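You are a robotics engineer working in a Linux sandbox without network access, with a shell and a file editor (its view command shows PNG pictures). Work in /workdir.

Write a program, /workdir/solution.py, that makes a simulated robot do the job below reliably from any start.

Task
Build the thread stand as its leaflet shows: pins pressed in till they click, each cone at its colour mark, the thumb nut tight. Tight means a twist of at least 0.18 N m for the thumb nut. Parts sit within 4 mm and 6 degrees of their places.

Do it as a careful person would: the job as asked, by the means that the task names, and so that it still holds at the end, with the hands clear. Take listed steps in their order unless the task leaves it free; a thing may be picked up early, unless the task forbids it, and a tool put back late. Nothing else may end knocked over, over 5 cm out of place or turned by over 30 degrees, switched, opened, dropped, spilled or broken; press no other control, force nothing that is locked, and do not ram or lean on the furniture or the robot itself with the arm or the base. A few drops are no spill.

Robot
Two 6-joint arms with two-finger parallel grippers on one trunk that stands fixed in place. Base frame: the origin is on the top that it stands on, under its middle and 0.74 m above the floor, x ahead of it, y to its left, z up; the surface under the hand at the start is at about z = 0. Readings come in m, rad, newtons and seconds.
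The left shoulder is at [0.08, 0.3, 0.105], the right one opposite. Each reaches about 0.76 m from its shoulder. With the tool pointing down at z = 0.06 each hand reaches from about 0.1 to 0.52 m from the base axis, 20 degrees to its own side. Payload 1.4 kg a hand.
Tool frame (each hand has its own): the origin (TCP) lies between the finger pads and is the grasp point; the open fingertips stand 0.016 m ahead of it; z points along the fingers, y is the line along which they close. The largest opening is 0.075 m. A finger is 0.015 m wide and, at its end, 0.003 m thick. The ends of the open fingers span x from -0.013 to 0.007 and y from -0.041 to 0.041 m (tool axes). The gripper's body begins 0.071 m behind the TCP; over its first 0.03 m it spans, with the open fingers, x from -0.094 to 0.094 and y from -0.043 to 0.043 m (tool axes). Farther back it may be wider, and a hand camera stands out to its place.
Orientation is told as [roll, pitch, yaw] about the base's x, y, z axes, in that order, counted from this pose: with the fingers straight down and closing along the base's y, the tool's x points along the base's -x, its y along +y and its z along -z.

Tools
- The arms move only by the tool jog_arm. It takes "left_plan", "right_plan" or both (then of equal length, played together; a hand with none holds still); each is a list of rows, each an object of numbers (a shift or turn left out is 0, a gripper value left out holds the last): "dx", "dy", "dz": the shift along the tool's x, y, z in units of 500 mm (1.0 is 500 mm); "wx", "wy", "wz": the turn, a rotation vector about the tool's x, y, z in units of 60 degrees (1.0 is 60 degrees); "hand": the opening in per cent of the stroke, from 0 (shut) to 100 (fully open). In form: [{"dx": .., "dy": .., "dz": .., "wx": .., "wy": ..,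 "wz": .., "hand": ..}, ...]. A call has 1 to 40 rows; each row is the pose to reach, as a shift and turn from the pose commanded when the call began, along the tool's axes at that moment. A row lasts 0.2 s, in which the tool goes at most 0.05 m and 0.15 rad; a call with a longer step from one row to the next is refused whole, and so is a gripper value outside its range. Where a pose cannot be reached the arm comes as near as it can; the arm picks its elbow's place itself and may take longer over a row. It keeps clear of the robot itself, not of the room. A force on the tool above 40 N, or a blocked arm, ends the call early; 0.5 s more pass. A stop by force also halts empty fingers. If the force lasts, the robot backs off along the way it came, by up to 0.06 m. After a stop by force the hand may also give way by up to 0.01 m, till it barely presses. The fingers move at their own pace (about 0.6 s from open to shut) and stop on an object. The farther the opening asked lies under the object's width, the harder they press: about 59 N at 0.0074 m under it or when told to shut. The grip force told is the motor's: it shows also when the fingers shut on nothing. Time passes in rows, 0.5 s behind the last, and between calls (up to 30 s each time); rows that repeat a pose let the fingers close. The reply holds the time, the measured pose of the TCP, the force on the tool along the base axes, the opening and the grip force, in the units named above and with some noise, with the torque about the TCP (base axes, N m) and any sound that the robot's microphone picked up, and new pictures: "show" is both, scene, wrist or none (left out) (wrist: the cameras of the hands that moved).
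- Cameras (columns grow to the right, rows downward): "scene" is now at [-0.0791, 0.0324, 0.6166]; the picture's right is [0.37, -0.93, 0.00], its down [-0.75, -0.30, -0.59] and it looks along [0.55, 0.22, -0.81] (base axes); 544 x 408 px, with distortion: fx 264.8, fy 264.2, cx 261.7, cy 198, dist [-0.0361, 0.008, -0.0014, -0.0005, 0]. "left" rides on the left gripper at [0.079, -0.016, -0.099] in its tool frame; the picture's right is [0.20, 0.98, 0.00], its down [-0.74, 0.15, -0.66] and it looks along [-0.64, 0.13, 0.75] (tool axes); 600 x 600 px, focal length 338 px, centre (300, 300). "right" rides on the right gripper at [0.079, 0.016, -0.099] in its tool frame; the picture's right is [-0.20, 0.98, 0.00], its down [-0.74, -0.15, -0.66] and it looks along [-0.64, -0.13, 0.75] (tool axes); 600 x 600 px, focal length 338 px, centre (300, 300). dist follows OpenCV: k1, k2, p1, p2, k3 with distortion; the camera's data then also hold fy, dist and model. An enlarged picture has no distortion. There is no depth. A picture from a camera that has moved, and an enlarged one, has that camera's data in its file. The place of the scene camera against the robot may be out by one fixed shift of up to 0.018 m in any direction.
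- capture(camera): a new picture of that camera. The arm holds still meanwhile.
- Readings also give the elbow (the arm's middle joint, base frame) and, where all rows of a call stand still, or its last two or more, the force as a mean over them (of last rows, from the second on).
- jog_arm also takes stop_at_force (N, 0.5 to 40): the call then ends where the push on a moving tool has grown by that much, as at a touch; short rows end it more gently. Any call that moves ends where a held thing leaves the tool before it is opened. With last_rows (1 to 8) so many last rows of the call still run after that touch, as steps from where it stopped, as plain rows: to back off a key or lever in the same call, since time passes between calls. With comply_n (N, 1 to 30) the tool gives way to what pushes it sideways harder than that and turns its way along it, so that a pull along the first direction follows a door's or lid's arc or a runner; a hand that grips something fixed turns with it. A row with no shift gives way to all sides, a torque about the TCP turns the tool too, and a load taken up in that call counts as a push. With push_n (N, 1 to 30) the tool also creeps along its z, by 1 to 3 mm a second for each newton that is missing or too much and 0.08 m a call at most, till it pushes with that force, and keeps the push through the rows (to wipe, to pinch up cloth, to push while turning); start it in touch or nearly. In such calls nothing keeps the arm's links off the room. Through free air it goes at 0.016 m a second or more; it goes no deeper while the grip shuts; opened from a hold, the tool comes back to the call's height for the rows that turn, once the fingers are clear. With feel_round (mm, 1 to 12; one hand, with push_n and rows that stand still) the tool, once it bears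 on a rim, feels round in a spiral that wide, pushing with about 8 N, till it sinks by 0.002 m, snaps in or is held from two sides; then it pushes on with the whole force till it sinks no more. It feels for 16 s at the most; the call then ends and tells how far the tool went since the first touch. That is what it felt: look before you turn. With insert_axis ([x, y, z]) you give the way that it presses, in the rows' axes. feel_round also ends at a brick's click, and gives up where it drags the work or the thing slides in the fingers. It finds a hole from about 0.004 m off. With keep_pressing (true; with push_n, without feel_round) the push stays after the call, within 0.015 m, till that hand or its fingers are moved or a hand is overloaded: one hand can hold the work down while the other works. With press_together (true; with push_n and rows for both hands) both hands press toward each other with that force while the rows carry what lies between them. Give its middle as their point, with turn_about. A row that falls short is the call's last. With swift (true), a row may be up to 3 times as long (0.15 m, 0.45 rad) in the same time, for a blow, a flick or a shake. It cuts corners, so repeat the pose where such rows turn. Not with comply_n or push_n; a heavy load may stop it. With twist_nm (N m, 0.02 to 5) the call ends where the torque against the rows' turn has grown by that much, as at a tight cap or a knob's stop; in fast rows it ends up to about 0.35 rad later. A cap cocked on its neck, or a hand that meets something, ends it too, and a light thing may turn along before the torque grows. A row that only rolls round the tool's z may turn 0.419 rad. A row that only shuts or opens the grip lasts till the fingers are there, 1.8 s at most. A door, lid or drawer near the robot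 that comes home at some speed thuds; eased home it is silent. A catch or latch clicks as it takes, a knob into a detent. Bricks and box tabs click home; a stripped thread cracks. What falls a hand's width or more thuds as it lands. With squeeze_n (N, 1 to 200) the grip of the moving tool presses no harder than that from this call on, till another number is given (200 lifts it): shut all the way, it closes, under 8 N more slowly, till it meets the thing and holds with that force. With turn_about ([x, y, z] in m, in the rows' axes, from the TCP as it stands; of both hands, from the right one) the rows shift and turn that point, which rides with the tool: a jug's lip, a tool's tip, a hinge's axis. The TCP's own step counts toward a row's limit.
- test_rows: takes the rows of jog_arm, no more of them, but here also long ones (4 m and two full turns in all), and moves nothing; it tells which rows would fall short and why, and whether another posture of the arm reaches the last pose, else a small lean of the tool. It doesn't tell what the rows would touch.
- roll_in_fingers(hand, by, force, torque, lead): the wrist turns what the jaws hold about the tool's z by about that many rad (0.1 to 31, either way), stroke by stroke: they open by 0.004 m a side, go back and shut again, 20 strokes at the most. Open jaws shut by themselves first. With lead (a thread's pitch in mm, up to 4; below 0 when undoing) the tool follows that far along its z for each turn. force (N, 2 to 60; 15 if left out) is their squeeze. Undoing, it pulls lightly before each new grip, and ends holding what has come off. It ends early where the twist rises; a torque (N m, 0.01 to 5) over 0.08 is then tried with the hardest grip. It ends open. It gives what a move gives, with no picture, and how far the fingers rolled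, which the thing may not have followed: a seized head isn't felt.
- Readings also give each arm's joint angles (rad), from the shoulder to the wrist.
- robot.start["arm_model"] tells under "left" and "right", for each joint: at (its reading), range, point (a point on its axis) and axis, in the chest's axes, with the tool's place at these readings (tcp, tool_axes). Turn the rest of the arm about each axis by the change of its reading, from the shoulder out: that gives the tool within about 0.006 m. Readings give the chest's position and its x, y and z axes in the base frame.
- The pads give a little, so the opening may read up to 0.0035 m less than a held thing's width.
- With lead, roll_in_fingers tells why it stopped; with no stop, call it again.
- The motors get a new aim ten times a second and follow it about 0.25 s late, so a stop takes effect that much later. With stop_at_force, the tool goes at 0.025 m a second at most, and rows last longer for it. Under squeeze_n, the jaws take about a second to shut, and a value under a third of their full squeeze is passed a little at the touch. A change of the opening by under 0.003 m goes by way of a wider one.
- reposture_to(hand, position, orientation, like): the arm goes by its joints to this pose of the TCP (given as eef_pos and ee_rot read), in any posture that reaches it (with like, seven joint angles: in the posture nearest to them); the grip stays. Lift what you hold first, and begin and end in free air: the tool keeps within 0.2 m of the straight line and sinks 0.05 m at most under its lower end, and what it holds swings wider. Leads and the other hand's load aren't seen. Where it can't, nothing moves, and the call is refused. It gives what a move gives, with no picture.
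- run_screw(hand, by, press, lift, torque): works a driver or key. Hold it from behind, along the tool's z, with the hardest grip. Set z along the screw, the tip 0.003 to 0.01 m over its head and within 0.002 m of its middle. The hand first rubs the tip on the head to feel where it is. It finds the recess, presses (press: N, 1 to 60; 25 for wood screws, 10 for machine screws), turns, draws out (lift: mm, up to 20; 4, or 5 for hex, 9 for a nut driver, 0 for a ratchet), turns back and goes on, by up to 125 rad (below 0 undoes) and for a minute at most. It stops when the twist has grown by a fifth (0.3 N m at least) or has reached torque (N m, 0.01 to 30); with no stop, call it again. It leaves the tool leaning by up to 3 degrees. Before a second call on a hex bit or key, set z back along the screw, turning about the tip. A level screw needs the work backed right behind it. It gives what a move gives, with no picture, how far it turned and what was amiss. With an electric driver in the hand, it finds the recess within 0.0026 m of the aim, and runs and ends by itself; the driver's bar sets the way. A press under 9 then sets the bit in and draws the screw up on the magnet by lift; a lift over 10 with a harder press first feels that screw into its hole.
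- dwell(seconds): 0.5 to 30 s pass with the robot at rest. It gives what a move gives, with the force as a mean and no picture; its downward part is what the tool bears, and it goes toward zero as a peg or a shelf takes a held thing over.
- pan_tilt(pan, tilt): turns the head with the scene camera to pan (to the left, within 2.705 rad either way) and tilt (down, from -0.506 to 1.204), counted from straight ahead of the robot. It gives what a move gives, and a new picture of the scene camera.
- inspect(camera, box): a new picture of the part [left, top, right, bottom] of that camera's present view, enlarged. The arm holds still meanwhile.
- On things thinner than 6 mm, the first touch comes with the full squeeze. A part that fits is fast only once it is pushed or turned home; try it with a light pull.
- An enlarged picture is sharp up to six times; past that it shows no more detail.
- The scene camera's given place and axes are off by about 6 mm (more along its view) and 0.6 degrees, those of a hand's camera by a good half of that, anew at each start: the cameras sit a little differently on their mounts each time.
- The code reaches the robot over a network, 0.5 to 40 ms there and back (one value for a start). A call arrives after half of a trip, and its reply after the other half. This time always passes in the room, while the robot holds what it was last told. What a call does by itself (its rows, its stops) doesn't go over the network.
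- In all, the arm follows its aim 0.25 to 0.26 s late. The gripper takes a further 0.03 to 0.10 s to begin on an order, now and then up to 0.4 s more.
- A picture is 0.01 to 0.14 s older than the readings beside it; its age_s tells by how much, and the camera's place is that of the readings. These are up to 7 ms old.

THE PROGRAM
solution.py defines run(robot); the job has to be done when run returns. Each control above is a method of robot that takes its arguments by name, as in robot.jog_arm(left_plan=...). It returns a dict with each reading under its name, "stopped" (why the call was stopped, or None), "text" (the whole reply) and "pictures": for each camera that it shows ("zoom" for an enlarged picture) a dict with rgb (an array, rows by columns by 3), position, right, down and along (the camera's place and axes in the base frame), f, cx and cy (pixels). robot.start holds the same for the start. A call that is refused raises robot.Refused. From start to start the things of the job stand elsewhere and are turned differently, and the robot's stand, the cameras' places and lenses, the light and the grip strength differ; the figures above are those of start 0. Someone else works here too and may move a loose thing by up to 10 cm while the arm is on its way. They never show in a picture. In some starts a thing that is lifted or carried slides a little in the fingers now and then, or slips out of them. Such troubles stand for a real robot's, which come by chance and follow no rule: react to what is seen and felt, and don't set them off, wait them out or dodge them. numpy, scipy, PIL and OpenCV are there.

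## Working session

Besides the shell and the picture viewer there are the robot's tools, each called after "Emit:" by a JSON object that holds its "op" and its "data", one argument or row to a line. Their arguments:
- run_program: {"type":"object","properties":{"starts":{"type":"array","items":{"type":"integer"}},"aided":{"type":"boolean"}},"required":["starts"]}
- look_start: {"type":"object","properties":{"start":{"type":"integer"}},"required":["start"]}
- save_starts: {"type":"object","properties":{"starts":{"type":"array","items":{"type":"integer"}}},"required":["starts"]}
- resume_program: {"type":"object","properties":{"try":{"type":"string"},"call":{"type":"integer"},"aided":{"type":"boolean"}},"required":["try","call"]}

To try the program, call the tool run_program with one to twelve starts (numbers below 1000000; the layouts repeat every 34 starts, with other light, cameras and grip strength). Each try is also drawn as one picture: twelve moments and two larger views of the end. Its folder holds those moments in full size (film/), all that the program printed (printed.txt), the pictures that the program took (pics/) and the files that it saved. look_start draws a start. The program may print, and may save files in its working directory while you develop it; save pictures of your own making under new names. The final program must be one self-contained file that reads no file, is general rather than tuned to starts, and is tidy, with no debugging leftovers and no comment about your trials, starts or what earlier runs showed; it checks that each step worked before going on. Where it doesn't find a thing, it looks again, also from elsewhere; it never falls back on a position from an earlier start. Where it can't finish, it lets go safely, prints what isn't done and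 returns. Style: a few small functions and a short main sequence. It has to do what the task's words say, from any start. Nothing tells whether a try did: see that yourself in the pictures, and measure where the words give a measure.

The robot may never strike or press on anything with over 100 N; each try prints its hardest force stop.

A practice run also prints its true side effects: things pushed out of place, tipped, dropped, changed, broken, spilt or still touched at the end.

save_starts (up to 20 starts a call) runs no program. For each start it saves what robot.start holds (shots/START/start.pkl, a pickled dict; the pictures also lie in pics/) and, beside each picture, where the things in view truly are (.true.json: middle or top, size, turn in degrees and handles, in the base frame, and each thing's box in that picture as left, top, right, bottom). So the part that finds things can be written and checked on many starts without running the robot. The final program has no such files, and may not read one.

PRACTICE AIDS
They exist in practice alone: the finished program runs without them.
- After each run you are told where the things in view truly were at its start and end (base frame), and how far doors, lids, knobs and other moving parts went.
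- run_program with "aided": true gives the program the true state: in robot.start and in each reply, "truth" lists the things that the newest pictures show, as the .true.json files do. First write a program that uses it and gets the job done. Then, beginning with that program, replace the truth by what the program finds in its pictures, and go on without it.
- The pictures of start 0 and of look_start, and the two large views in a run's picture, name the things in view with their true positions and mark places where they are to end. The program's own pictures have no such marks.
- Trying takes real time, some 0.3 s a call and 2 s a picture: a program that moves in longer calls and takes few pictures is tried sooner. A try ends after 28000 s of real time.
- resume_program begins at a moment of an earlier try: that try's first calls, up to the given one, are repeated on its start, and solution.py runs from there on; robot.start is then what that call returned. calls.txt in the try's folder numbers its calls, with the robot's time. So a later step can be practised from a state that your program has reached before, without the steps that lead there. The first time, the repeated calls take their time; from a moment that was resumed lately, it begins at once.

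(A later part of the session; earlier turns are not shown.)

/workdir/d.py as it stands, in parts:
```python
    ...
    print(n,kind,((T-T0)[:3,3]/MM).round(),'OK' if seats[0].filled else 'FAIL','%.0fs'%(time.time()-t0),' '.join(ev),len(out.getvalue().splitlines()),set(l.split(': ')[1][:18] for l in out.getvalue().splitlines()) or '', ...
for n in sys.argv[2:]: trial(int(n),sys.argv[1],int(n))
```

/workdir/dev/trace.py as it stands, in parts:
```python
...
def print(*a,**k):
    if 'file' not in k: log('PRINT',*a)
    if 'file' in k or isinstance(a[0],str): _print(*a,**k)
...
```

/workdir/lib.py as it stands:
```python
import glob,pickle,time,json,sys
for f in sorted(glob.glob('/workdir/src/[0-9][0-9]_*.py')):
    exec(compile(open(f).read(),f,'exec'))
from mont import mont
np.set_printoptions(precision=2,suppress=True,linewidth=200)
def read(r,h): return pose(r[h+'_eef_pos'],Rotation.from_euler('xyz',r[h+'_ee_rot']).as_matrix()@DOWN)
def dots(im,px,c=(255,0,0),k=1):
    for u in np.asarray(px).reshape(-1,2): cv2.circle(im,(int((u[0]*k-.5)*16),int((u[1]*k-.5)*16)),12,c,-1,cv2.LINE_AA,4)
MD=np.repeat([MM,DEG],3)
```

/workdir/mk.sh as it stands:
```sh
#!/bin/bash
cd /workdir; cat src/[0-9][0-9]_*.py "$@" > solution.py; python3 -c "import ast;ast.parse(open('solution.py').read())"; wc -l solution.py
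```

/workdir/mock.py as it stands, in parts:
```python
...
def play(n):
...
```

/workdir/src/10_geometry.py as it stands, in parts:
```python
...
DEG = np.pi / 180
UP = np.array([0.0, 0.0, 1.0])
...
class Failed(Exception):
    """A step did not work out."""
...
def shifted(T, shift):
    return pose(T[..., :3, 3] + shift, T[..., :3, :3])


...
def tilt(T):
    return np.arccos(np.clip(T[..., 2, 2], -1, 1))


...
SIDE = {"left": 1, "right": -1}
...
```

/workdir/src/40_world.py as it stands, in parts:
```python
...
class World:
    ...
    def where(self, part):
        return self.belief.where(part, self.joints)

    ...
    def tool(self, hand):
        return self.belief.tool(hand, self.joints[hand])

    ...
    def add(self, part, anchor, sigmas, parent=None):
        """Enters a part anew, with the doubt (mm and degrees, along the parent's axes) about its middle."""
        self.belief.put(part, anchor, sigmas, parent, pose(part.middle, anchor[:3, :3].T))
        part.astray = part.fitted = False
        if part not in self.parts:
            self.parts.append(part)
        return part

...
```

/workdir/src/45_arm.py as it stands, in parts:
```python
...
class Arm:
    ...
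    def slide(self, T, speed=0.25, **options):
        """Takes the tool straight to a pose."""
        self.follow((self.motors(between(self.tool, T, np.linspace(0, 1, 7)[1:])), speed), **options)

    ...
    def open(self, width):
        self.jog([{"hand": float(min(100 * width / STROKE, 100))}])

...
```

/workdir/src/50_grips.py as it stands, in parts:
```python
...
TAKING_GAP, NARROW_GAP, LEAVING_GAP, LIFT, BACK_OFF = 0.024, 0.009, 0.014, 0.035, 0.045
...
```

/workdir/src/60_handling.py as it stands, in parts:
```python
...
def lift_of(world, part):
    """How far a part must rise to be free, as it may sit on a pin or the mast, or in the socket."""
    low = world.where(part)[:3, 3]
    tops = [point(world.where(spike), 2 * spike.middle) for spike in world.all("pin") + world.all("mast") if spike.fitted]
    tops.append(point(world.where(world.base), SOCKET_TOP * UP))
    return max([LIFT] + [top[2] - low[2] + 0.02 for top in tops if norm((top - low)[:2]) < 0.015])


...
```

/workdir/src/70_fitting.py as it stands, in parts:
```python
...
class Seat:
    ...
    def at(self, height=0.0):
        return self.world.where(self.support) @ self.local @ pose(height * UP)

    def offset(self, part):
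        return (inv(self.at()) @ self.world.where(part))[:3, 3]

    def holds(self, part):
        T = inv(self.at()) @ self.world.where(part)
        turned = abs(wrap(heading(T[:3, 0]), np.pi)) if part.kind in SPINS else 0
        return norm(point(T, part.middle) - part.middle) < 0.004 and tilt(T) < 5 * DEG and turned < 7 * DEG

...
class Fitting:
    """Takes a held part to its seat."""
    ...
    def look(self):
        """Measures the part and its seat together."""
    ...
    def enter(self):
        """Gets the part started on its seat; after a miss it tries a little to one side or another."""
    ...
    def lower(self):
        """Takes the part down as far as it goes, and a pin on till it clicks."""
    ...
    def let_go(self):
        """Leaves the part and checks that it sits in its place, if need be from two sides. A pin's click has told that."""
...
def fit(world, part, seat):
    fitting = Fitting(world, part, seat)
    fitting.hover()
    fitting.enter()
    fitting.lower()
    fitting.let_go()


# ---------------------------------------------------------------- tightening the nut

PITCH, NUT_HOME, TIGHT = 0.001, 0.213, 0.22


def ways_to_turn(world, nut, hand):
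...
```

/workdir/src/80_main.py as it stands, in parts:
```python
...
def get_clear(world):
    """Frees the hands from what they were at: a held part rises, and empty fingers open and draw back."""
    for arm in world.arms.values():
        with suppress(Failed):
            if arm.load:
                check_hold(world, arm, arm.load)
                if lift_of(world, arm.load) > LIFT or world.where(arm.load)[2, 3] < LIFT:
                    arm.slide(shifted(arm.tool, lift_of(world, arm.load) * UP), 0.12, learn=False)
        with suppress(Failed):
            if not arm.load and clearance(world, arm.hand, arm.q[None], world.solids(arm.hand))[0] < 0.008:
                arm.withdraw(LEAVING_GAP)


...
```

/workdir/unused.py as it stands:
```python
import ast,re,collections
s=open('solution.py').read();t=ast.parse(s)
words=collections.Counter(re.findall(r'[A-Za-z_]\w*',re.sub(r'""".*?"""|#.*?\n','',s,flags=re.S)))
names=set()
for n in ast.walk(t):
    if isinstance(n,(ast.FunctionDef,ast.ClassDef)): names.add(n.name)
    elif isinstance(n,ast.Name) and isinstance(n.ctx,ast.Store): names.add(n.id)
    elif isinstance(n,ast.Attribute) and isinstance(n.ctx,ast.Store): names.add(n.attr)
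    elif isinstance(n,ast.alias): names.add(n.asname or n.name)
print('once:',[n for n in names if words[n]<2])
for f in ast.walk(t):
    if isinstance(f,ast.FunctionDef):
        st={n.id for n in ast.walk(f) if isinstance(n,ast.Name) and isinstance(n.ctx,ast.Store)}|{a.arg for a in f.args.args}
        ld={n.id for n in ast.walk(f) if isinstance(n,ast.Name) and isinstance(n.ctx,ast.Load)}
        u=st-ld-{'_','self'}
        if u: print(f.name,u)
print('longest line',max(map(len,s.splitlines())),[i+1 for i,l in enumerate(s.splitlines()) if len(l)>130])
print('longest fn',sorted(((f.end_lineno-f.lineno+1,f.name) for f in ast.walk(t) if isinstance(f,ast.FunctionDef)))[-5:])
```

View /workdir/m.png

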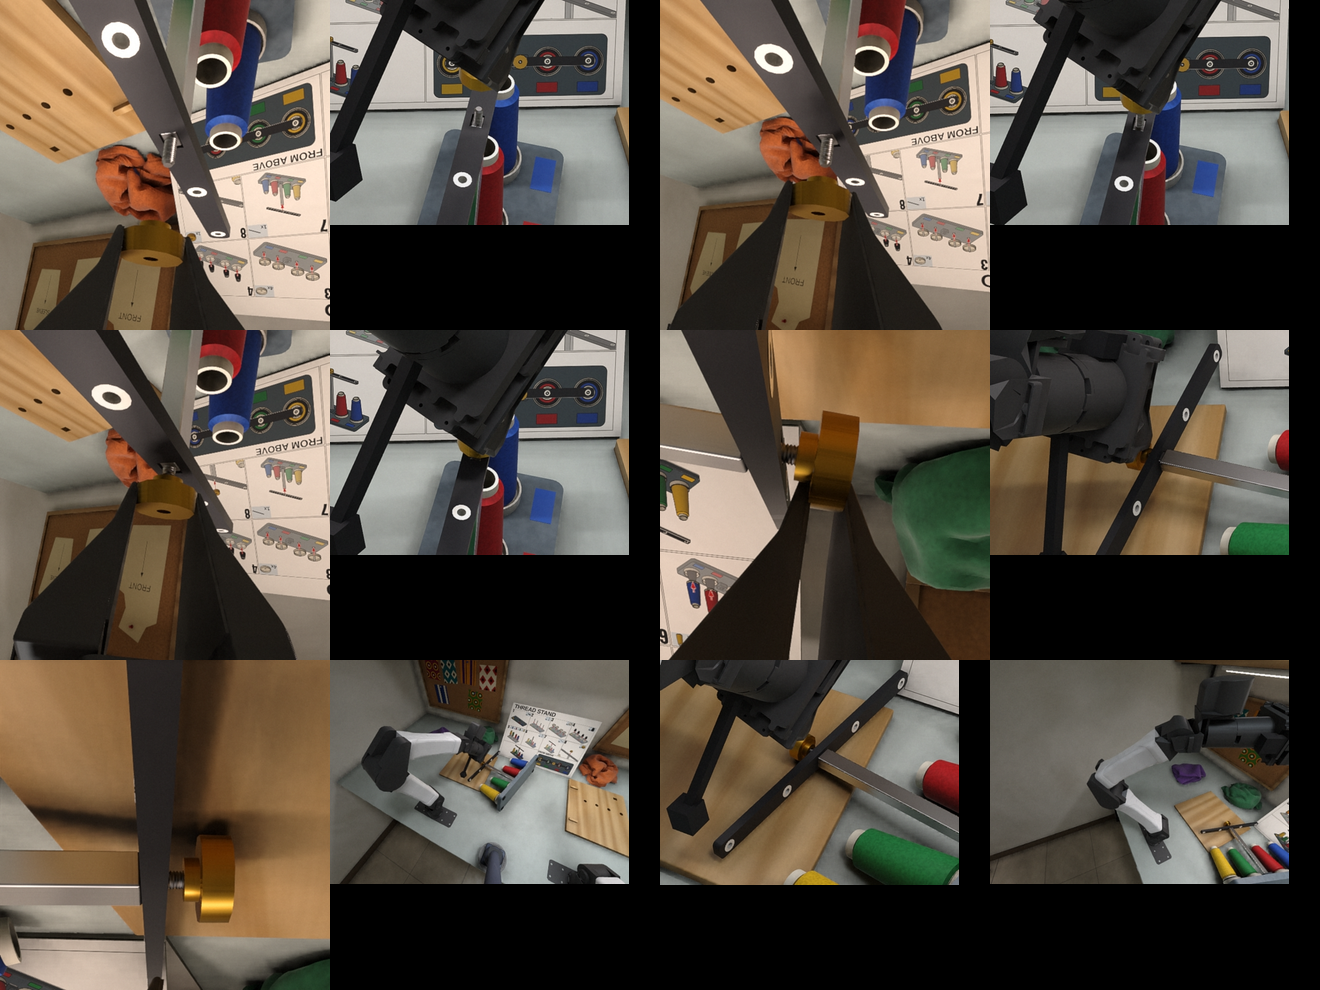

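```bash
cd /workdir && cat src/60_handling.py && grep -n "astray" src/*.py | cut -c1-170 && grep -n -A22 "def measure(\|def add(" src/40_world.py && grep -n -A16 "^def sight\|^def seen\|^def lost\|^def straying" src/55_finding.py
```

```text
# ---------------------------------------------------------------- taking parts

def lost(world, part):
    """Strikes a part from those that are known, and gives the failure to raise."""
    if part.parent in SIDE:
        world.add(part, world.where(part), [20] * 6)
    elif world.troubles:
        world.suspect.append(world.middle(part))
    world.lose(part)
    return Failed(f"the {part.name} is not where it was")


def straying(world, part):
    """Covariance of a move that a part may have made unseen: in the fingers, in its seat or over the table."""
    if part.parent in SIDE:
        return spread([4, 0.4, 4, 1, 7, 1], inv(world.belief.own(part)) @ pose(PAD))
    if world.base in stack(part.parent):
        return spread([0, 0, 0 if part.fitted else 8, 1.2, 1.2, 1.2])
    level = pose(part.middle, world.where(part)[:3, :3].T)
    return spread([7, 7, 3, 3, 3, 5] if part.kind in GRIPS else [5, 5, 0, 0, 0, 2], level)


def stack(part):
    """A part after those that carry it."""
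    return stack(part.parent) + [part] if isinstance(part, Part) else []


def sight(world, camera, part, beside=None, place=None, radius=None):
    """Measures a part, one beside it and those that carry them in a new picture. Gives the shares of their edges found."""
    view = world.look(camera, world.middle(part) if place is None else place, radius or part.size + 0.035)
    parts = stack(beside) + stack(part.parent)
    parts += [bar for bar in world.all("bar") if bar.parent in parts and bar.fitted and bar is not part] + [part]
    shares = {each: world.measure(view, each, straying(world, each)) for each in parts}
    if part.parent is None and (shares[part] or 0) > 0.5:
        note_heaps(world, [view])
    return shares


def seen(world, hand, part):
    """Measures a part with a hand's camera and, unless that shows it well, with the head's."""
    share = sight(world, hand, part)[part] or 0
    if share < 0.65 or part.size > 0.1:
        share = max(share, sight(world, "scene", part)[part] or 0)
    return share >= 0.5


def grasp(world, arm, part, grip, gap):
    """Shuts the fingers on a part, which they centre and square, and checks that they hold it."""
    T = inv(arm.tool) @ world.where(part)
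    arm.shut(SQUEEZE[part.kind])
    if not -0.0055 < arm.width - grip.width < 0.004:
        arm.withdraw(gap + max(grip.width - arm.width, 0))
        raise Failed(f"the fingers missed the {part.name}")
    turns = spins(part, 360)
    errors = six(T @ turns @ grip.pose)
    anchor = nudge(errors[norm(errors[:, 3:], axis=1).argmin()] * [1, 0, 1, 0, 1, 0]) @ inv(grip.pose)
    world.belief.put(part, anchor, [1.5, 0.6, 1.5, 0.8, 2, 0.8], arm.hand, inv(anchor) @ pose(PAD))
    part.astray = part.fitted = False


def check_hold(world, arm, part):
    if arm.width < 0.003:
        raise lost(world, part)


def reach_for(world, arm, part, tool, opening):
    """Brings the open fingers round a part by sight. Tells False if things don't lie as the reach was planned for."""
    held = inv(world.where(part)) @ tool
    arm.travel(arm.motors(backed(tool)), opening)
    for _ in range(3):
        if not seen(world, arm.hand, part):
            raise Failed(f"the {part.name} can't be seen") if part.parent in SIDE else lost(world, part)
        goal = world.where(part) @ held
        move = six(inv(tool) @ goal)
        fingers = carry(goal, hand_balls(arm.hand, arm.width)[:, :3])
        sunk = (world.heap_height(fingers) > np.maximum(fingers[:, 2], 0.005)).any()
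        if part.parent not in SIDE and (norm(move[:3]) > 0.008 or norm(move[3:]) > 8 * DEG or sunk):
            return False
        arm.approach(backed(goal, 0.038), backed(goal, 0.02), 0.1)
        if seen(world, arm.hand, part) and norm(arm.miss(backed(world.where(part) @ held, 0.02))) < 0.008:
            goal = world.where(part) @ held
            arm.slide(goal, 0.08, learn=False)
            for beyond in (0, 1):
                if 0.003 < norm(arm.miss(goal)) < 0.0065:
                    arm.push(shifted(goal, beyond * arm.miss(goal)), np.zeros(3), TIP)
            if norm(arm.miss(goal)) < 0.0035:
                return True
        arm.slide(backed(goal))
    raise Failed(f"the fingers don't get round the {part.name}")


def lift_of(world, part):
    """How far a part must rise to be free, as it may sit on a pin or the mast, or in the socket."""
    low = world.where(part)[:3, 3]
    tops = [point(world.where(spike), 2 * spike.middle) for spike in world.all("pin") + world.all("mast") if spike.fitted]
    tops.append(point(world.where(world.base), SOCKET_TOP * UP))
    return max([LIFT] + [top[2] - low[2] + 0.02 for top in tops if norm((top - low)[:2]) < 0.015])


def lift(world, arm, part, rise):
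    """Lifts a part off. One that stands in a hole is first set upright, and let down again if it jams there."""
    T = world.where(part)
    if part.kind not in ("pin", "mast") or tilt(T) > 10 * DEG:
        return arm.slide(shifted(arm.tool, rise * UP), 0.15, learn=False)
    upright = T @ nudge(np.r_[0, 0, 0, np.cross(UP, T[2, :3])]) @ inv(T) @ arm.tool
    raised = shifted(upright, rise * UP)
    for _ in range(3):
        arm.push(upright, WEIGHTS[part.kind] * UP, PAD)
        arm.slide(raised, 0.12, learn=False)
        if arm.miss(raised)[2] > 0.008:
            arm.push(raised, WEIGHTS[part.kind] * UP, PAD)
        if arm.miss(raised)[2] < 0.012:
            return
        arm.slide(upright, 0.1, learn=False)
    raise Failed(f"the {part.name} doesn't come out")


def ways_to_take(world, part, hand):
    """For each grip: the cost of taking a part with it, the tool's pose, and the gap that the open fingers leave."""
    if part.parent in SIDE:
        return np.array([0 if part.parent == hand else np.inf]), None, None
    ways = [ways_to_hold(world, part, hand, world.where(part), gap, lift_of(world, part)) for gap in (TAKING_GAP, NARROW_GAP)]
    narrow = ways[1][0] + 2 < ways[0][0]
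    return (np.where(narrow, ways[1][0] + 2, ways[0][0]), np.where(narrow[:, None, None], ways[1][1], ways[0][1]),
            np.where(narrow, NARROW_GAP, TAKING_GAP))


def take(world, hand, part, later_costs):
    """Picks a part up with the grip that costs least, now and later."""
    arm = use(world, hand)
    for _ in range(4):
        if part.parent == hand:
            return
        costs, tools, gaps = ways_to_take(world, part, hand)
        best = (costs + later_costs).argmin()
        grip, rise = GRIPS[part.kind][best], lift_of(world, part)
        if not np.isfinite((costs + later_costs)[best]):
            break
        if reach_for(world, arm, part, tools[best], grip.width + gaps[best]):
            grasp(world, arm, part, grip, gaps[best])
            lift(world, arm, part, rise)
            check_hold(world, arm, part)
            seen(world, hand, part)
            return
    raise Failed(f"found no way to take the {part.name}")


# ---------------------------------------------------------------- changing the grip: by the table, or from hand to hand

def resting_places(world, part, hand, wanted):
    """Free places for a part, from which a hand can take it with a wanted grip, each with the cost of that."""
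    spots = np.random.default_rng(0).permutation(np.mgrid[0.1:0.39:0.02, -0.6:0.61:0.02, 0:1].reshape(3, -1).T)
    spots[:, 2] = ground(world, spots)
    level = (ground(world, spots[:, None] + (part.size + 0.012) * ring(12)) == spots[:, 2:]).all(1)
    room = distance(spots + 0.005 * UP, world.solids(part, *world.all("rack"), *world.all("board")))
    level &= world.heap_height(spots[:, None] + (part.size + 0.03) * ring(12)).max(1) == 0
    far = norm((spots[:, None] - [shoulder(hand), shoulder(OTHER[hand])])[..., :2], axis=-1)
    merit = np.minimum(room, 0.11) - 0.3 * abs(far - 0.36).mean(1) - 9 * (~level | (room < part.size + 0.02) | (far[:, 0] > 0.58))
    picked = []
    while len(picked) < 8 and merit.max() > -1:
        picked.append(spots[merit.argmax()])
        merit[norm(spots - picked[-1], axis=1) < 0.09] = -9
    flat = [T for T in stances(part) if tilt(T) < 0.1 or abs(tilt(T) - 1.65) < 0.15]
    for poses in ([shifted(flat[0], spot) for spot in picked],
                  [shifted(T, spot) for T in flat[1::len(flat) // 7 + 1] for spot in picked[:4]]):
        yield [(retaking_cost(world, part, T, wanted), T) for T in poses]


def retaking_cost(world, part, T, wanted):
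    return min((ways_to_hold(world, part, hand, T, TAKING_GAP, LIFT, among=GRIPS[part.kind])[0] + wanted[hand]).min()
               if np.isfinite(wanted[hand]).any() else np.inf for hand in SIDE)


def ways_to_put(world, part, hand, places):
    """For each grip: the least cost of putting a part at one of some places, and the tool's pose."""
    costs, tools = zip(*(ways_to_hold(world, part, hand, T, LEAVING_GAP, LIFT) for _, T in places))
    costs = np.array(costs) + [[cost] for cost, _ in places]
    return costs.min(0), np.array(tools)[costs.argmin(0), np.arange(costs.shape[1])]


def put_down(world, arm, part, places):
    costs, tools = ways_to_put(world, part, arm.hand, places)
    if not np.isfinite(costs[0]):
        raise Failed(f"found no place for the {part.name}")
    place = tools[0] @ world.belief.own(part)
    arm.travel(arm.motors(shifted(tools[0], LIFT * UP)))
    check_hold(world, arm, part)
    sight(world, arm.hand, part)
    sight(world, "scene", part)
    tool = place @ inv(world.belief.own(part))
    arm.approach(shifted(tool, 0.03 * UP), shifted(tool, 0.014 * UP), 0.1)
    arm.slide(shifted(tool, -0.003 * UP), 0.06, learn=False)
    check_hold(world, arm, part)
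    world.add(part, place, [4, 4, 1, 1, 1, 5])
    arm.withdraw(LEAVING_GAP)
    if not seen(world, arm.hand, part):
        raise lost(world, part)


def by_table(world, part, hand, wanted):
    """Puts a part where it can be taken with a wanted grip. Tells False if there is no such way."""
    for places in resting_places(world, part, hand, wanted):
        places = [place for place in places if np.isfinite(place[0])]
        costs = ways_to_put(world, part, hand, places)[0] if places else np.inf
        if np.isfinite(costs + ways_to_take(world, part, hand)[0]).any():
            take(world, hand, part, costs)
            put_down(world, world.arms[hand], part, places)
            return True
    return False


def meetings(world, part, hand, wanted):
    """For each grip of the giving hand, the ways to hand a part over: cost, its pose, the taker's grip and tool."""
    random, other = np.random.default_rng(0), OTHER[hand]
    poses = nudge(random.normal([0.26, 0, 0.26, 0, 0, 0], [0.05, 0.07, 0.05, 0.9, 0.9, 0], (3000, 6)))
    poses = poses @ spin(random.uniform(-np.pi, np.pi, 3000)) @ pose(-part.middle)
    points = carry(poses, part.balls[:, :3])
    poses = poses[np.minimum(distance(points, world.solids(part)), points[..., 2]).min(1) > 0.06]

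    def costs_of(side, held):
        q = world.belief.motors(side, np.array([poses @ held, backed(poses @ held)]))
        return posture_costs(q, 0.2) + world.arms[side].qualms(q[1])

    def balls_of(side, held, *widths):
        balls = np.vstack([hand_balls(side, width) for width in widths])
        return carry(held, balls[:, :3]), balls[:, 3]

    wanted = np.broadcast_to(wanted, len(GRIPS[part.kind]))
    takers = [(wanted[k], GRIPS[part.kind][k], held) for k in np.argsort(wanted) if np.isfinite(wanted[k])
              for held in spins(part, 8) @ GRIPS[part.kind][k].pose]
    takers_balls = [balls_of(other, held, grip.width, grip.width + TAKING_GAP) for _, grip, held in takers]
    taking_costs = cache(lambda k: takers[k][0] + costs_of(other, takers[k][2]) + 0.4 * tilt(poses) ** 2)
    for grip in choices(world, part, hand):
        giving, giver, ways = costs_of(hand, grip.pose), balls_of(hand, grip.pose, grip.width + LEAVING_GAP / 2), []
        for k, (_, taking, held) in enumerate(takers):
            gap = ball_gaps(*giver, *takers_balls[k]) if len(ways) < 25 * len(spins(part, 8)) else 0
            if gap > 0.005:
                costs = giving + taking_costs(k) + 0.012 * (1 + world.troubles) / gap
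                ways += [(costs[m], poses[m], taking, held) for m in np.argsort(costs)[:3] if np.isfinite(costs[m])]
        yield sorted(ways, key=lambda way: way[0])


def by_hand(world, part, hand, wanted):
    """Passes a part to the other hand, which takes it with a wanted grip. Tells False if there is no such way."""
    giver, taker = world.arms[hand], world.arms[OTHER[hand]]
    costs = np.array([ways[0][0] if ways else np.inf for ways in meetings(world, part, hand, wanted[taker.hand])])
    if not np.isfinite(costs + ways_to_take(world, part, hand)[0]).any():
        return False
    take(world, hand, part, costs)
    for _, T, grip, held in next(meetings(world, part, hand, wanted[taker.hand])):
        q = {hand: giver.motors(T @ inv(world.belief.own(part))), taker.hand: taker.motors(T @ held)}
        (ours, our_radii), (theirs, their_radii) = (world.balls(side, q[side]) for side in q)
        apart = min(ball_gaps(ours[:LINKS], LINK_RADII, theirs, their_radii),
                    ball_gaps(theirs[:LINKS], LINK_RADII, ours, our_radii))
        if min(apart, *(clearance(world, side, q[side][None], world.solids(side, part))[0] for side in q)) > 0.025:
            giver.travel(q[hand])
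            check_hold(world, giver, part)
            seen(world, hand, part)
            reach_for(world, taker, part, world.where(part) @ held, grip.width + TAKING_GAP)
            grasp(world, taker, part, grip, TAKING_GAP)
            giver.withdraw(LEAVING_GAP)
            check_hold(world, taker, part)
            seen(world, taker.hand, part)
            return True
    raise Failed(f"found no place to hand the {part.name} over")


src/25_parts.py:187:        self.parent, self.anchor, self.astray, self.fitted = None, np.eye(4), False, False
src/40_world.py:60:        part.astray = part.fitted = False
src/60_handling.py:58:    part.astray = part.fitted = False
src/70_fitting.py:68:            self.part.astray = True
src/80_main.py:83:    if parts[0].name != seat.name or parts[0].astray:
57:    def add(self, part, anchor, sigmas, parent=None):
58-        """Enters a part anew, with the doubt (mm and degrees, along the parent's axes) about its middle."""
59-        self.belief.put(part, anchor, sigmas, parent, pose(part.middle, anchor[:3, :3].T))
60-        part.astray = part.fitted = False
61-        if part not in self.parts:
62-            self.parts.append(part)
63-        return part
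64-
65-    def lose(self, part):
66-        if part in self.parts:
67-            self.parts.remove(part)
68-
69-    def solids(self, *but):
70-        """The furniture, the arms' feet, the leaflet and the parts, but for some parts and hands."""
71-        feet = [solid for hand in SIDE if hand not in but for solid in FEET[hand]]
72-        leaflet = [placed(LEAFLET, self.where(rack)) for rack in self.all("rack")]
73-        parts = [placed(part.solids, self.where(part)) for part in self.parts if part not in but]
74-        return np.concatenate([[SHELF] + POLE + feet + leaflet] + parts)
75-
76-    def heap_height(self, places):
77-        """How high other things are taken to lie on the table at some places; lower after repeated trouble."""
78-        heights = sample(self.heaps, (places - GRID[0, 0])[..., 1::-1] / CELL + 0.5)
79-        return np.maximum(heights - 0.011 * self.troubles, 0)
--
136:    def measure(self, view, part, stray=None, least_share=0.5):
137-        """Measures a part in a view. Gives the share of its edges that were found, or None if it is out of sight."""
138-        self.belief.rebase(part)
139-        in_sight, expected = self.in_sight(view, part), self.belief.where(part, view.joints)
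140-
141-        def edges_at(T):
142-            rows = part.edges(inv(T)[:3, 3])
143-            return rows[in_sight(carry(expected, rows[:, :3])) & view.shows(view.pixels(carry(T, rows[:, :3])))]
144-
145-        floor = spread([0.15, 0.15, 0.15, 0.1, 0.1, 10 if part.kind == "mast" else 0.1], pose(part.middle))
146-        return self.take_in(view, lambda: inv(self.belief.camera(view)) @ self.belief.where(part, view.joints), part,
147-                            edges_at, least_share, floor, stray)
148-
149-    def measure_fingers(self, view):
150-        """The open fingers show how the camera sits on its hand."""
151-        return self.take_in(view, lambda: inv(view.mount @ nudge(self.belief[view.name, "mount"])), None,
152-                            lambda T: finger_edges(view.widths[view.name]), 0.65, spread([0.9, 0.5, 0.9, 0.4, 0.4, 0.4]))
153-
154-    def camera(self, name):
155-        if name in SIDE:
156-            return self.tool(name) @ self.mounts[name] @ nudge(self.belief[name, "mount"])
157-        return self.belief.camera(self.view(name, self.pictures[name]))
158-
```

```bash
cd /workdir && export OMP_NUM_THREADS=1 OPENBLAS_NUM_THREADS=1 && cat ed.py | head -20 && python3 - <<'E'
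import re
def rep(f,a,b):
    s=open(f).read(); assert s.count(a)==1,(f,a); open(f,'w').write(s.replace(a,b))
rep('src/70_fitting.py','''    fitting.enter()
    fitting.lower()
    fitting.let_go()
''','''    try:
        fitting.enter()
        fitting.lower()
    except Failed:
        # A nut catches on its thread and would pull the stand along, so it is left there.
        if part.kind == "nut" and part.parent in SIDE and norm(seat.offset(part)) < seat.depth:
            fitting.let_go()
        raise
    fitting.let_go()
''')
rep('src/70_fitting.py','''    def holds(self, part):
        T = inv(self.at()) @ self.world.where(part)
''','''    def holds(self, part):
        """Whether a part sits here. The nut may be anywhere on its thread."""
        T, slack = inv(self.at()) @ self.world.where(part), 2 if part.kind == "nut" else 1
''')
rep('src/70_fitting.py','''< 0.004 and tilt(T) < 5 * DEG and turned''','''< 0.004 * slack and tilt(T) < 5 * DEG * slack and turned''')
rep('src/60_handling.py','def lift_of(world, part):','def lift_of(world, part, least=LIFT):')
rep('src/60_handling.py','return max([LIFT] + [top[2]','return max([least] + [top[2]')
rep('src/80_main.py','''                if lift_of(world, arm.load) > LIFT or world.where(arm.load)[2, 3] < LIFT:
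                    arm.slide(shifted(arm.tool, lift_of(world, arm.load) * UP), 0.12, learn=False)
''','''                rise = lift_of(world, arm.load, LIFT if world.where(arm.load)[2, 3] < LIFT else 0)
                if rise > 0.005:
                    arm.slide(shifted(arm.tool, rise * UP), 0.12, learn=False)
''')
E
grep -n "LIFT.*=" src/50_grips.py | head -3; grep -n "holds\|visited" src/*.py | cut -c1-175; ./mk.sh; python3 unused.py | grep -v colour; wc -l mock.py; tail -32 mock.py | cut -c1-200
```

```text
import glob
def rep(n,a,b):
    p=glob.glob(f'/workdir/src/{n}_*.py')[0] if isinstance(n,int) else n;s=open(p).read()
    assert s.count(a)==1,(s.count(a),a);open(p,'w').write(s.replace(a,b))
def cut(n,a,z,b):
    "replace from a up to (not including) z; z=None: to the end"
    p=glob.glob(f'/workdir/src/{n}_*.py')[0] if isinstance(n,int) else n;s=open(p).read()
    assert s.count(a)==1,(s.count(a),a);i=s.index(a);j=len(s) if z is None else s.index(z,i+1);open(p,'w').write(s[:i]+b+s[j:])
43:TAKING_GAP, NARROW_GAP, LEAVING_GAP, LIFT, BACK_OFF = 0.024, 0.009, 0.014, 0.035, 0.045
src/10_geometry.py:3:The arms are soft and their readings are off, so every picture feeds one Kalman filter that holds the errors of
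src/55_finding.py:247:        if seat.visited:
src/55_finding.py:316:    views += [world.look("scene", seat.at()[:3, 3], 0.15) for seat in world.seats if seat.visited and not seat.filled]
src/70_fitting.py:17:        self.local, self.visited = pose((x, 0, heights[-1])), False
src/70_fitting.py:26:    def holds(self, part):
src/70_fitting.py:51:        self.aside, self.cameras, seat.visited = np.zeros(6), [self.arm.hand, "scene"], True
src/70_fitting.py:156:        if not (part.fitted or found and seat.holds(part)):
src/70_fitting.py:161:            if not seat.holds(part):
src/80_main.py:74:        if part.parent not in SIDE and any(part.name == each.name != "pin" and each.holds(part) for each in world.seats):
2403 solution.py
once: ['run']
longest line 130 []
longest fn [(27, 'guesses'), (27, 'take_in'), (29, 'meetings'), (33, 'fit_edges'), (38, 'route')]
64 mock.py
    for p in RACK_PINS: W.add(K('pin'),pose(p),e,rack)
    W.add(K('mast'),pose(RACK_MAST,turn(2,np.pi/2)),e,rack);W.add(K('bar'),pose(RACK_BAR),e,rack)
    for t in T:
        if nm(t).split()[-1] in('cone','dish','holder','nut'):
            p=K(nm(t));Rm=turn(2,t['yaw']*DEG)@turn(0,t['tilt']*DEG*SIGN)
            W.add(p,pose(t['centre'],Rm)@pose(-p.middle),e)
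    for p in missing(W):
        for k in range(999):
            c=np.array([rx,ry+.65,0])+rng.normal(size=3)*[.025,.025,0] if p.kind=='nut' else np.array([rng.uniform(.15,.5),ry+rng.uniform(-.2,.2),0]) if p.kind=='holder' else np.array([rng.uniform(.3,
            c[2]=ground(W,c)
            if distance(c+.008*UP,W.solids(*W.all('board'),rack))>.035 and (ground(W,c+.02*ring(8))==c[2]).all(): break
        W.add(p,pose(c),e)
    for h,a in W.arms.items(): R.T[h]=forward(h,PARKED[h]);W.note(R.rep());a.command=a.q.copy();W.colours=list(THREAD)
    return R,W
import os;SIGN=int(os.environ.get('SIGN',1))
def play(n):
    R,W=setup(n);ev=[]
    lib.sight=lambda w,c,p,b=None,*a:{e:1. for e in stack(b)+stack(p)}
    lib.read_marks=lambda w:list(THREAD);lib.screw_on=lambda f:(f.enter(),f.lower(),ev.append('sweep%.0f'%(ways_to_turn(W,f.part,f.arm.hand,f.seat.at(),.01)[2][0]/DEG)))
    def g(w,a,p,grip,gap): R.want=grip.width;ev.append(a.hand[0].upper()+(p.colour[0] if p.colour else p.kind[0]).lower()+'%.0f'%(np.arctan2(-grip.pose[2,0],-grip.pose[2,2])/DEG)+'n'*bool(gap<.01));re
    lib.grasp=g;lib.put_down=lambda *a:(put_down(*a),ev.append('PUT'));lib.by_hand=lambda *a:by_hand(*a) and not ev.append('HAND')
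    t0=time.time();out=io.StringIO()
    for k in STEPS:
        try:
            with contextlib.redirect_stdout(out): W.seats+=seats_for(W,k);fill(W,W.seats)
        except Failed as e: ev.append('GIVEUP');break
    print(n,'%.0f/%.0fs'%(time.time()-t0,R.t),' '.join(ev),list(dict.fromkeys(l[17:] for l in out.getvalue().splitlines())) or '',flush=True);return W
if __name__=='__main__':
    WEIGHTS.update({k:0 for k in WEIGHTS});lib.friction=lambda h,q:np.full(np.shape(q),1e-5)
    for n in sys.argv[1:]:
        try: play(int(n))
        except Exception: print(n,traceback.format_exc()[-700:])
```

```bash
cd /workdir && export OMP_NUM_THREADS=1 OPENBLAS_NUM_THREADS=1 && head -4 mock.py | cut -c1-160 && cat > inj.py <<'E'
import sys
from mock import *
import mock
done=set();look=Fitting.look;letgo=Fitting.let_go;gc=lib.get_clear
def bad(self):
    look(self)
    if self.height<self.seat.started_at and self.part.kind in('nut','dish','bar') and self.part.kind not in done:
        done.add(self.part.kind);self.part.astray=True
        print('inject',self.part.kind,round(self.height,4),file=sys.stderr);raise Failed('injected')
def lg(self):
    if self.part.kind=='nut': print('let go nut at',self.seat.offset(self.part).round(4),file=sys.stderr)
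    letgo(self)
def g(w):
    b={h:a.tool[:3,3].copy() for h,a in w.arms.items()};gc(w)
    print(' get_clear',{h:((a.tool[:3,3]-b[h]).round(3).tolist(),bool(a.load)) for h,a in w.arms.items()},file=sys.stderr)
Fitting.look=bad;Fitting.let_go=lg;lib.get_clear=g
W=play(int(sys.argv[1]));print([s.filled for s in W.seats].count(True),len(W.seats))
E
(timeout 100 python3 inj.py 18 > i1.txt 2>&1 & timeout 100 python3 inj.py 3 > i2.txt 2>&1; wait); cut -c1-300 i1.txt i2.txt
```

```text
# kinematic stand-in for the robot: checks planning on the true layouts
import lib,lay,copy,traceback,io,contextlib
from lib import *
from s1 import NAMES
inject dish 0.0764
 get_clear {'left': ([0.0, 0.0, 0.0], False), 'right': ([-0.0, -0.0, 0.027], True)}
 get_clear {'left': ([0.0, 0.0, 0.0], True), 'right': ([0.0, 0.0, 0.0], False)}
 get_clear {'left': ([0.0, 0.0, 0.0], True), 'right': ([0.0, 0.0, 0.0], False)}
 get_clear {'left': ([0.0, 0.0, 0.0], True), 'right': ([0.0, 0.0, 0.0], False)}
 get_clear {'left': ([0.0, 0.0, 0.0], True), 'right': ([0.0, 0.0, 0.0], False)}
 get_clear {'left': ([0.0, 0.0, 0.0], True), 'right': ([0.0, 0.0, 0.0], False)}
 get_clear {'left': ([0.0, 0.0, 0.0], True), 'right': ([0.0, 0.0, 0.0], False)}
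 get_clear {'left': ([0.0, 0.0, 0.0], True), 'right': ([0.0, 0.0, 0.0], False)}
 get_clear {'left': ([0.0, 0.0, 0.0], True), 'right': ([0.0, 0.0, 0.0], False)}
 get_clear {'left': ([0.0, 0.0, 0.0], True), 'right': ([0.0, 0.0, 0.0], False)}
 get_clear {'left': ([0.0, 0.0, 0.0], True), 'right': ([0.0, 0.0, 0.0], False)}
 get_clear {'left': ([0.0, 0.0, 0.0], True), 'right': ([0.0, 0.0, 0.0], False)}
 get_clear {'left': ([0.0, 0.0, 0.0], True), 'right': ([0.0, 0.0, 0.0], False)}
 get_clear {'left': ([0.0, 0.0, 0.0], True), 'right': ([0.0, 0.0, 0.0], False)}
 get_clear {'left': ([0.0, 0.0, 0.0], True), 'right': ([0.0, 0.0, 0.0], False)}
 get_clear {'left': ([0.0, 0.0, 0.0], False), 'right': ([0.0, 0.0, 0.0], True)}
 get_clear {'left': ([0.0, 0.0, 0.0], False), 'right': ([0.0, 0.0, 0.0], True)}
 get_clear {'left': ([0.0, 0.0, 0.0], False), 'right': ([0.0, 0.0, 0.0], True)}
 get_clear {'left': ([0.0, 0.0, 0.0], True), 'right': ([0.0, 0.0, 0.0], False)}
 get_clear {'left': ([0.0, 0.0, 0.0], True), 'right': ([0.0, 0.0, 0.0], False)}
 get_clear {'left': ([0.0, 0.0, 0.0], True), 'right': ([0.0, 0.0, 0.0], False)}
inject dish 0.0703
 get_clear {'left': ([0.0, 0.0, 0.0], False), 'right': ([0.0, 0.0, 0.033], True)}
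 get_clear {'left': ([0.0, 0.0, 0.0], False), 'right': ([-0.0, -0.0, 0.003], True)}
 get_clear {'left': ([0.0, 0.0, 0.0], False), 'right': ([-0.0, -0.0, 0.003], True)}
 get_clear {'left': ([0.0, 0.0, 0.0], False), 'right': ([-0.0, -0.0, 0.003], True)}
 get_clear {'left': ([0.0, 0.0, 0.0], False), 'right': ([-0.0, -0.0, 0.003], True)}
 get_clear {'left': ([0.0, 0.0, 0.0], True), 'right': ([0.0, 0.0, 0.0], False)}
 get_clear {'left': ([0.0, 0.0, 0.0], True), 'right': ([0.0, 0.0, 0.0], False)}
 get_clear {'left': ([0.0, 0.0, 0.0], True), 'right': ([0.0, 0.0, 0.0], False)}
 get_clear {'left': ([0.0, 0.0, 0.0], True), 'right': ([0.0, 0.0, 0.0], False)}
 get_clear {'left': ([0.0, 0.0, 0.0], True), 'right': ([0.0, 0.0, 0.0], False)}
 get_clear {'left': ([0.0, 0.0, 0.0], True), 'right': ([0.0, 0.0, 0.0], False)}
 get_clear {'left': ([0.0, 0.0, 0.0], True), 'right': ([0.0, 0.0, 0.0], False)}
 get_clear {'left': ([0.0, 0.0, 0.0], True), 'right': ([0.0, 0.0, 0.0], False)}
 get_clear {'left': ([0.0, 0.0, 0.0], True), 'right': ([0.0, 0.0, 0.0], False)}
 get_clear {'left': ([0.0, 0.0, 0.0], True), 'right': ([0.0, 0.0, 0.0], False)}
 get_clear {'left': ([0.0, 0.0, 0.0], True), 'right': ([0.0, 0.0, 0.0], False)}
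 get_clear {'left': ([0.0, 0.0, 0.0], True), 'right': ([0.0, 0.0, 0.0], False)}
 get_clear {'left': ([0.0, 0.0, 0.0], True), 'right': ([0.0, 0.0, 0.0], False)}
 get_clear {'left': ([0.0, 0.0, 0.0], True), 'right': ([0.0, 0.0, 0.0], False)}
 get_clear {'left': ([0.0, 0.0, 0.0], True), 'right': ([0.0, 0.0, 0.0], False)}
 get_clear {'left': ([0.0, 0.0, 0.0], True), 'right': ([0.0, 0.0, 0.0], False)}
 get_clear {'left': ([0.0, 0.0, 0.0], True), 'right': ([0.0, 0.0, 0.0], False)}
 get_clear {'left': ([0.0, 0.0, 0.0], True), 'right': ([0.0, 0.0, 0.0], False)}
 get_clear {'left': ([0.0, 0.0, 0.0], True), 'right': ([0.0, 0.0, 0.0], False)}
 get_clear {'left': ([0.0, 0.0, 0.0], True), 'right': ([0.0, 0.0, 0.0], False)}
 get_clear {'left': ([0.0, 0.0, 0.0], True), 'right': ([0.0, 0.0, 0.0], False)}
 get_clear {'left': ([0.0, 0.0, 0.0], True), 'right': ([0.0, 0.0, 0.0], False)}
 get_clear {'left': ([0.0, 0.0, 0.0], True), 'right': ([0.0, 0.0, 0.0], False)}
```

```bash
cd /workdir && export OMP_NUM_THREADS=1 OPENBLAS_NUM_THREADS=1 && python3 - <<'E'
s=open('inj.py').read()
s=s.replace("in('nut','dish','bar')","in sys.argv[2:]").replace("Fitting.look=bad;","lib.print=lambda *a:print(*a,file=sys.stderr)\nFitting.look=bad;")
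open('inj.py','w').write(s)
E
(timeout 45 python3 inj.py 18 dish > i1.txt 2>&1 & timeout 45 python3 inj.py 3 nut > i2.txt 2>&1; wait); cut -c1-300 i1.txt | head -12; echo; cut -c1-300 i2.txt | head -12; sed -n 5,32p mock.py | cut -c1-220
```

```text
inject dish 0.0764
Trouble with the dish: injected.
 get_clear {'left': ([0.0, 0.0, 0.0], False), 'right': ([-0.0, -0.0, 0.027], True)}
Trouble with the blue cone: the blue cone doesn't go on.
 get_clear {'left': ([0.0, 0.0, 0.0], True), 'right': ([0.0, 0.0, 0.0], False)}
Trouble with the blue cone: the blue cone doesn't go on.
 get_clear {'left': ([0.0, 0.0, 0.0], True), 'right': ([0.0, 0.0, 0.0], False)}
Trouble with the blue cone: the blue cone doesn't go on.
 get_clear {'left': ([0.0, 0.0, 0.0], True), 'right': ([0.0, 0.0, 0.0], False)}

Trouble with the holder: the holder doesn't go on.
 get_clear {'left': ([0.0, 0.0, 0.0], False), 'right': ([-0.0, -0.0, 0.003], True)}
Trouble with the holder: the holder doesn't go on.
 get_clear {'left': ([0.0, 0.0, 0.0], False), 'right': ([-0.0, -0.0, 0.003], True)}
Trouble with the holder: the holder doesn't go on.
 get_clear {'left': ([0.0, 0.0, 0.0], False), 'right': ([-0.0, -0.0, 0.003], True)}
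Trouble with the holder: the holder doesn't go on.
 get_clear {'left': ([0.0, 0.0, 0.0], False), 'right': ([-0.0, -0.0, 0.003], True)}
Trouble with the blue cone: the blue cone doesn't go on.
 get_clear {'left': ([0.0, 0.0, 0.0], True), 'right': ([0.0, 0.0, 0.0], False)}
Trouble with the blue cone: the blue cone doesn't go on.
 get_clear {'left': ([0.0, 0.0, 0.0], True), 'right': ([0.0, 0.0, 0.0], False)}
class Mock:
    class Refused(Exception): pass
    def __init__(s,n):
        s.start=pickle.load(open(f'shots/{n}/start.pkl','rb'));s.T={h:read_pose(s.start,h) for h in SIDE};s.w={h:.075 for h in SIDE};s.t=0;s.want=0;s.tw=0
    def rep(s):
        r=dict(stopped=None,heard='snap')
        for h in SIDE: r[h+'_eef_pos']=s.T[h][:3,3];r[h+'_ee_rot']=Rotation.from_matrix(s.T[h][:3,:3]@DOWN).as_euler('xyz');r[h+'_grip_width']=s.w[h];r[h+'_ft_torque']=[0,0,s.tw]
        return r
    def reposture_to(s,**k): return s.rep()
    def jog_arm(s,**k):
        if 'twist_nm' in k: s.tw+=.05
        for h in SIDE:
            for r in k.get(h+'_plan',[])[-1:]:
                s.t+=.5+.2*len(k[h+'_plan']);s.T[h]=s.T[h]@nudge(np.array([r.get(a,0) for a in('dx','dy','dz','wx','wy','wz')])*np.repeat([.5,60*DEG],3))
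                if 'hand' in r: s.w[h]=r['hand']*.00075 or s.want-.002
        return s.rep()
def truth(n):
    T={(t['name'],tuple(t['centre'])):t for t in lay.things(n)}
    for f in glob.glob(f'runs/*_start{n}/out.pkl'):
        o=pickle.load(open(f,'rb'))
        for t in o.get('truth',[]) if isinstance(o,dict) else []:
            if not any(k[0]==t['name'] and norm(np.subtract(k[1],t['centre']))<.02 for k in T): T[t['name'],tuple(t['centre'])]=t
    return list(T.values())
def setup(n):
    R=Mock(n);W=World(R);T=truth(n);rng=np.random.default_rng(n);nm=lambda t:NAMES.get(t['name'],t['name'].replace('thread ',''))
    m=[t for t in T if nm(t)=='mast'][0]['centre'];ry=m[1]+.085;rx=m[0]-.11;e=[.1]*6;K=lambda k:[p for p in W.kit if p.name==k and p not in W.parts][0]
    rack=W.add(K('rack'),pose((rx,ry,0)),e);W.add(K('board'),pose((rx,ry+.65,0)),e)
    b=[t for t in T if nm(t)=='base'][0];W.add(W.base,pose([*b['centre'][:2],0],turn(2,b['yaw']*DEG))@pose((0,.008,0)),e)
```

```bash
cd /workdir && export OMP_NUM_THREADS=1 OPENBLAS_NUM_THREADS=1 && sed -i 's/^W=play/WEIGHTS.update({k:0 for k in WEIGHTS});lib.friction=lambda h,q:np.full(np.shape(q),1e-5)\nW=play/' inj.py
(timeout 90 python3 inj.py 18 dish bar nut > i1.txt 2>&1 & timeout 90 python3 inj.py 3 nut pin mast cone > i2.txt 2>&1; wait); cut -c1-300 i1.txt | head -14; echo; cut -c1-300 i2.txt | head -18
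```

```text
inject dish 0.075
Trouble with the dish: injected.
 get_clear {'left': ([0.0, 0.0, 0.0], False), 'right': ([-0.0, -0.0, 0.03], True)}
inject bar 0.0005
Trouble with the bar: injected.
 get_clear {'left': ([-0.0, 0.0, 0.041], True), 'right': ([0.0, 0.0, 0.0], False)}
inject nut -0.0005
let go nut at [-0.  0. -0.]
Trouble with the nut: injected.
 get_clear {'left': ([0.0, 0.0, 0.0], False), 'right': ([0.0, 0.0, 0.0], False)}
18 59/840s Rp30 Rp30 Rp30 Rp30 Rd24 PUT Rd24 Ld24 Ld24 Rd36 Rh24 Rh12 Rh12 Rh-0 PUT Lh60 Lb48 Lr36 Lg36 Ly36 Rm48 Rb16 Lb15 HAND Rb40 HAND Lb48 HAND Ln38 
19 19

inject pin 0.005
Trouble with the pin: injected.
 get_clear {'left': ([-0.0, 0.0, 0.035], True), 'right': ([0.0, 0.0, 0.0], False)}
inject cone 0.071
Trouble with the blue cone: injected.
 get_clear {'left': ([-0.0, 0.0, 0.03], True), 'right': ([0.0, 0.0, 0.0], False)}
Trouble with the mast: no free way for the right arm.
 get_clear {'left': ([0.0, 0.0, 0.0], False), 'right': ([0.0, 0.0, 0.0], True)}
inject mast 0.0175
Trouble with the mast: injected.
 get_clear {'left': ([0.0, 0.0, 0.0], False), 'right': ([-0.0, -0.0, 0.035], True)}
inject nut -0.0005
let go nut at [-0. -0. -0.]
Trouble with the nut: injected.
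 get_clear {'left': ([0.0, 0.0, 0.0], False), 'right': ([0.0, 0.0, 0.0], False)}
3 69/891s Lp30 Rp160 HAND Lp40 HAND Lp40 Rp40 Rp30 Rd36 Ld24 Ld36 Ld-0 PUT Ld24 Lh24 Lh36 Rh36 Rh48n Lb36 PUT Lb36 Lr36 Lg36 Ly24 Rm72 Lm108 HAND Rm84 HAND Rb16 Lb-0 HAND Ln38 
19 19
```

```bash
cd /workdir && ./mk.sh && cp -r src bak/src_039 && python3 -c "import ast;ast.parse(open('solution.py').read())" && tail -5 solution.py | cut -c1-140
```

```text
2403 solution.py
        print("The thread stand is built.")
    except (Failed, robot.Refused) as trouble:
        undone = [f"fitting the {part.name}" for kind in STEPS for part in world.kit if part.kind == kind and not part.fitted]
        print(f"Giving up, as {trouble}. Not done: {', '.join(undone + last_steps)}.")
    stand_back(world)
```

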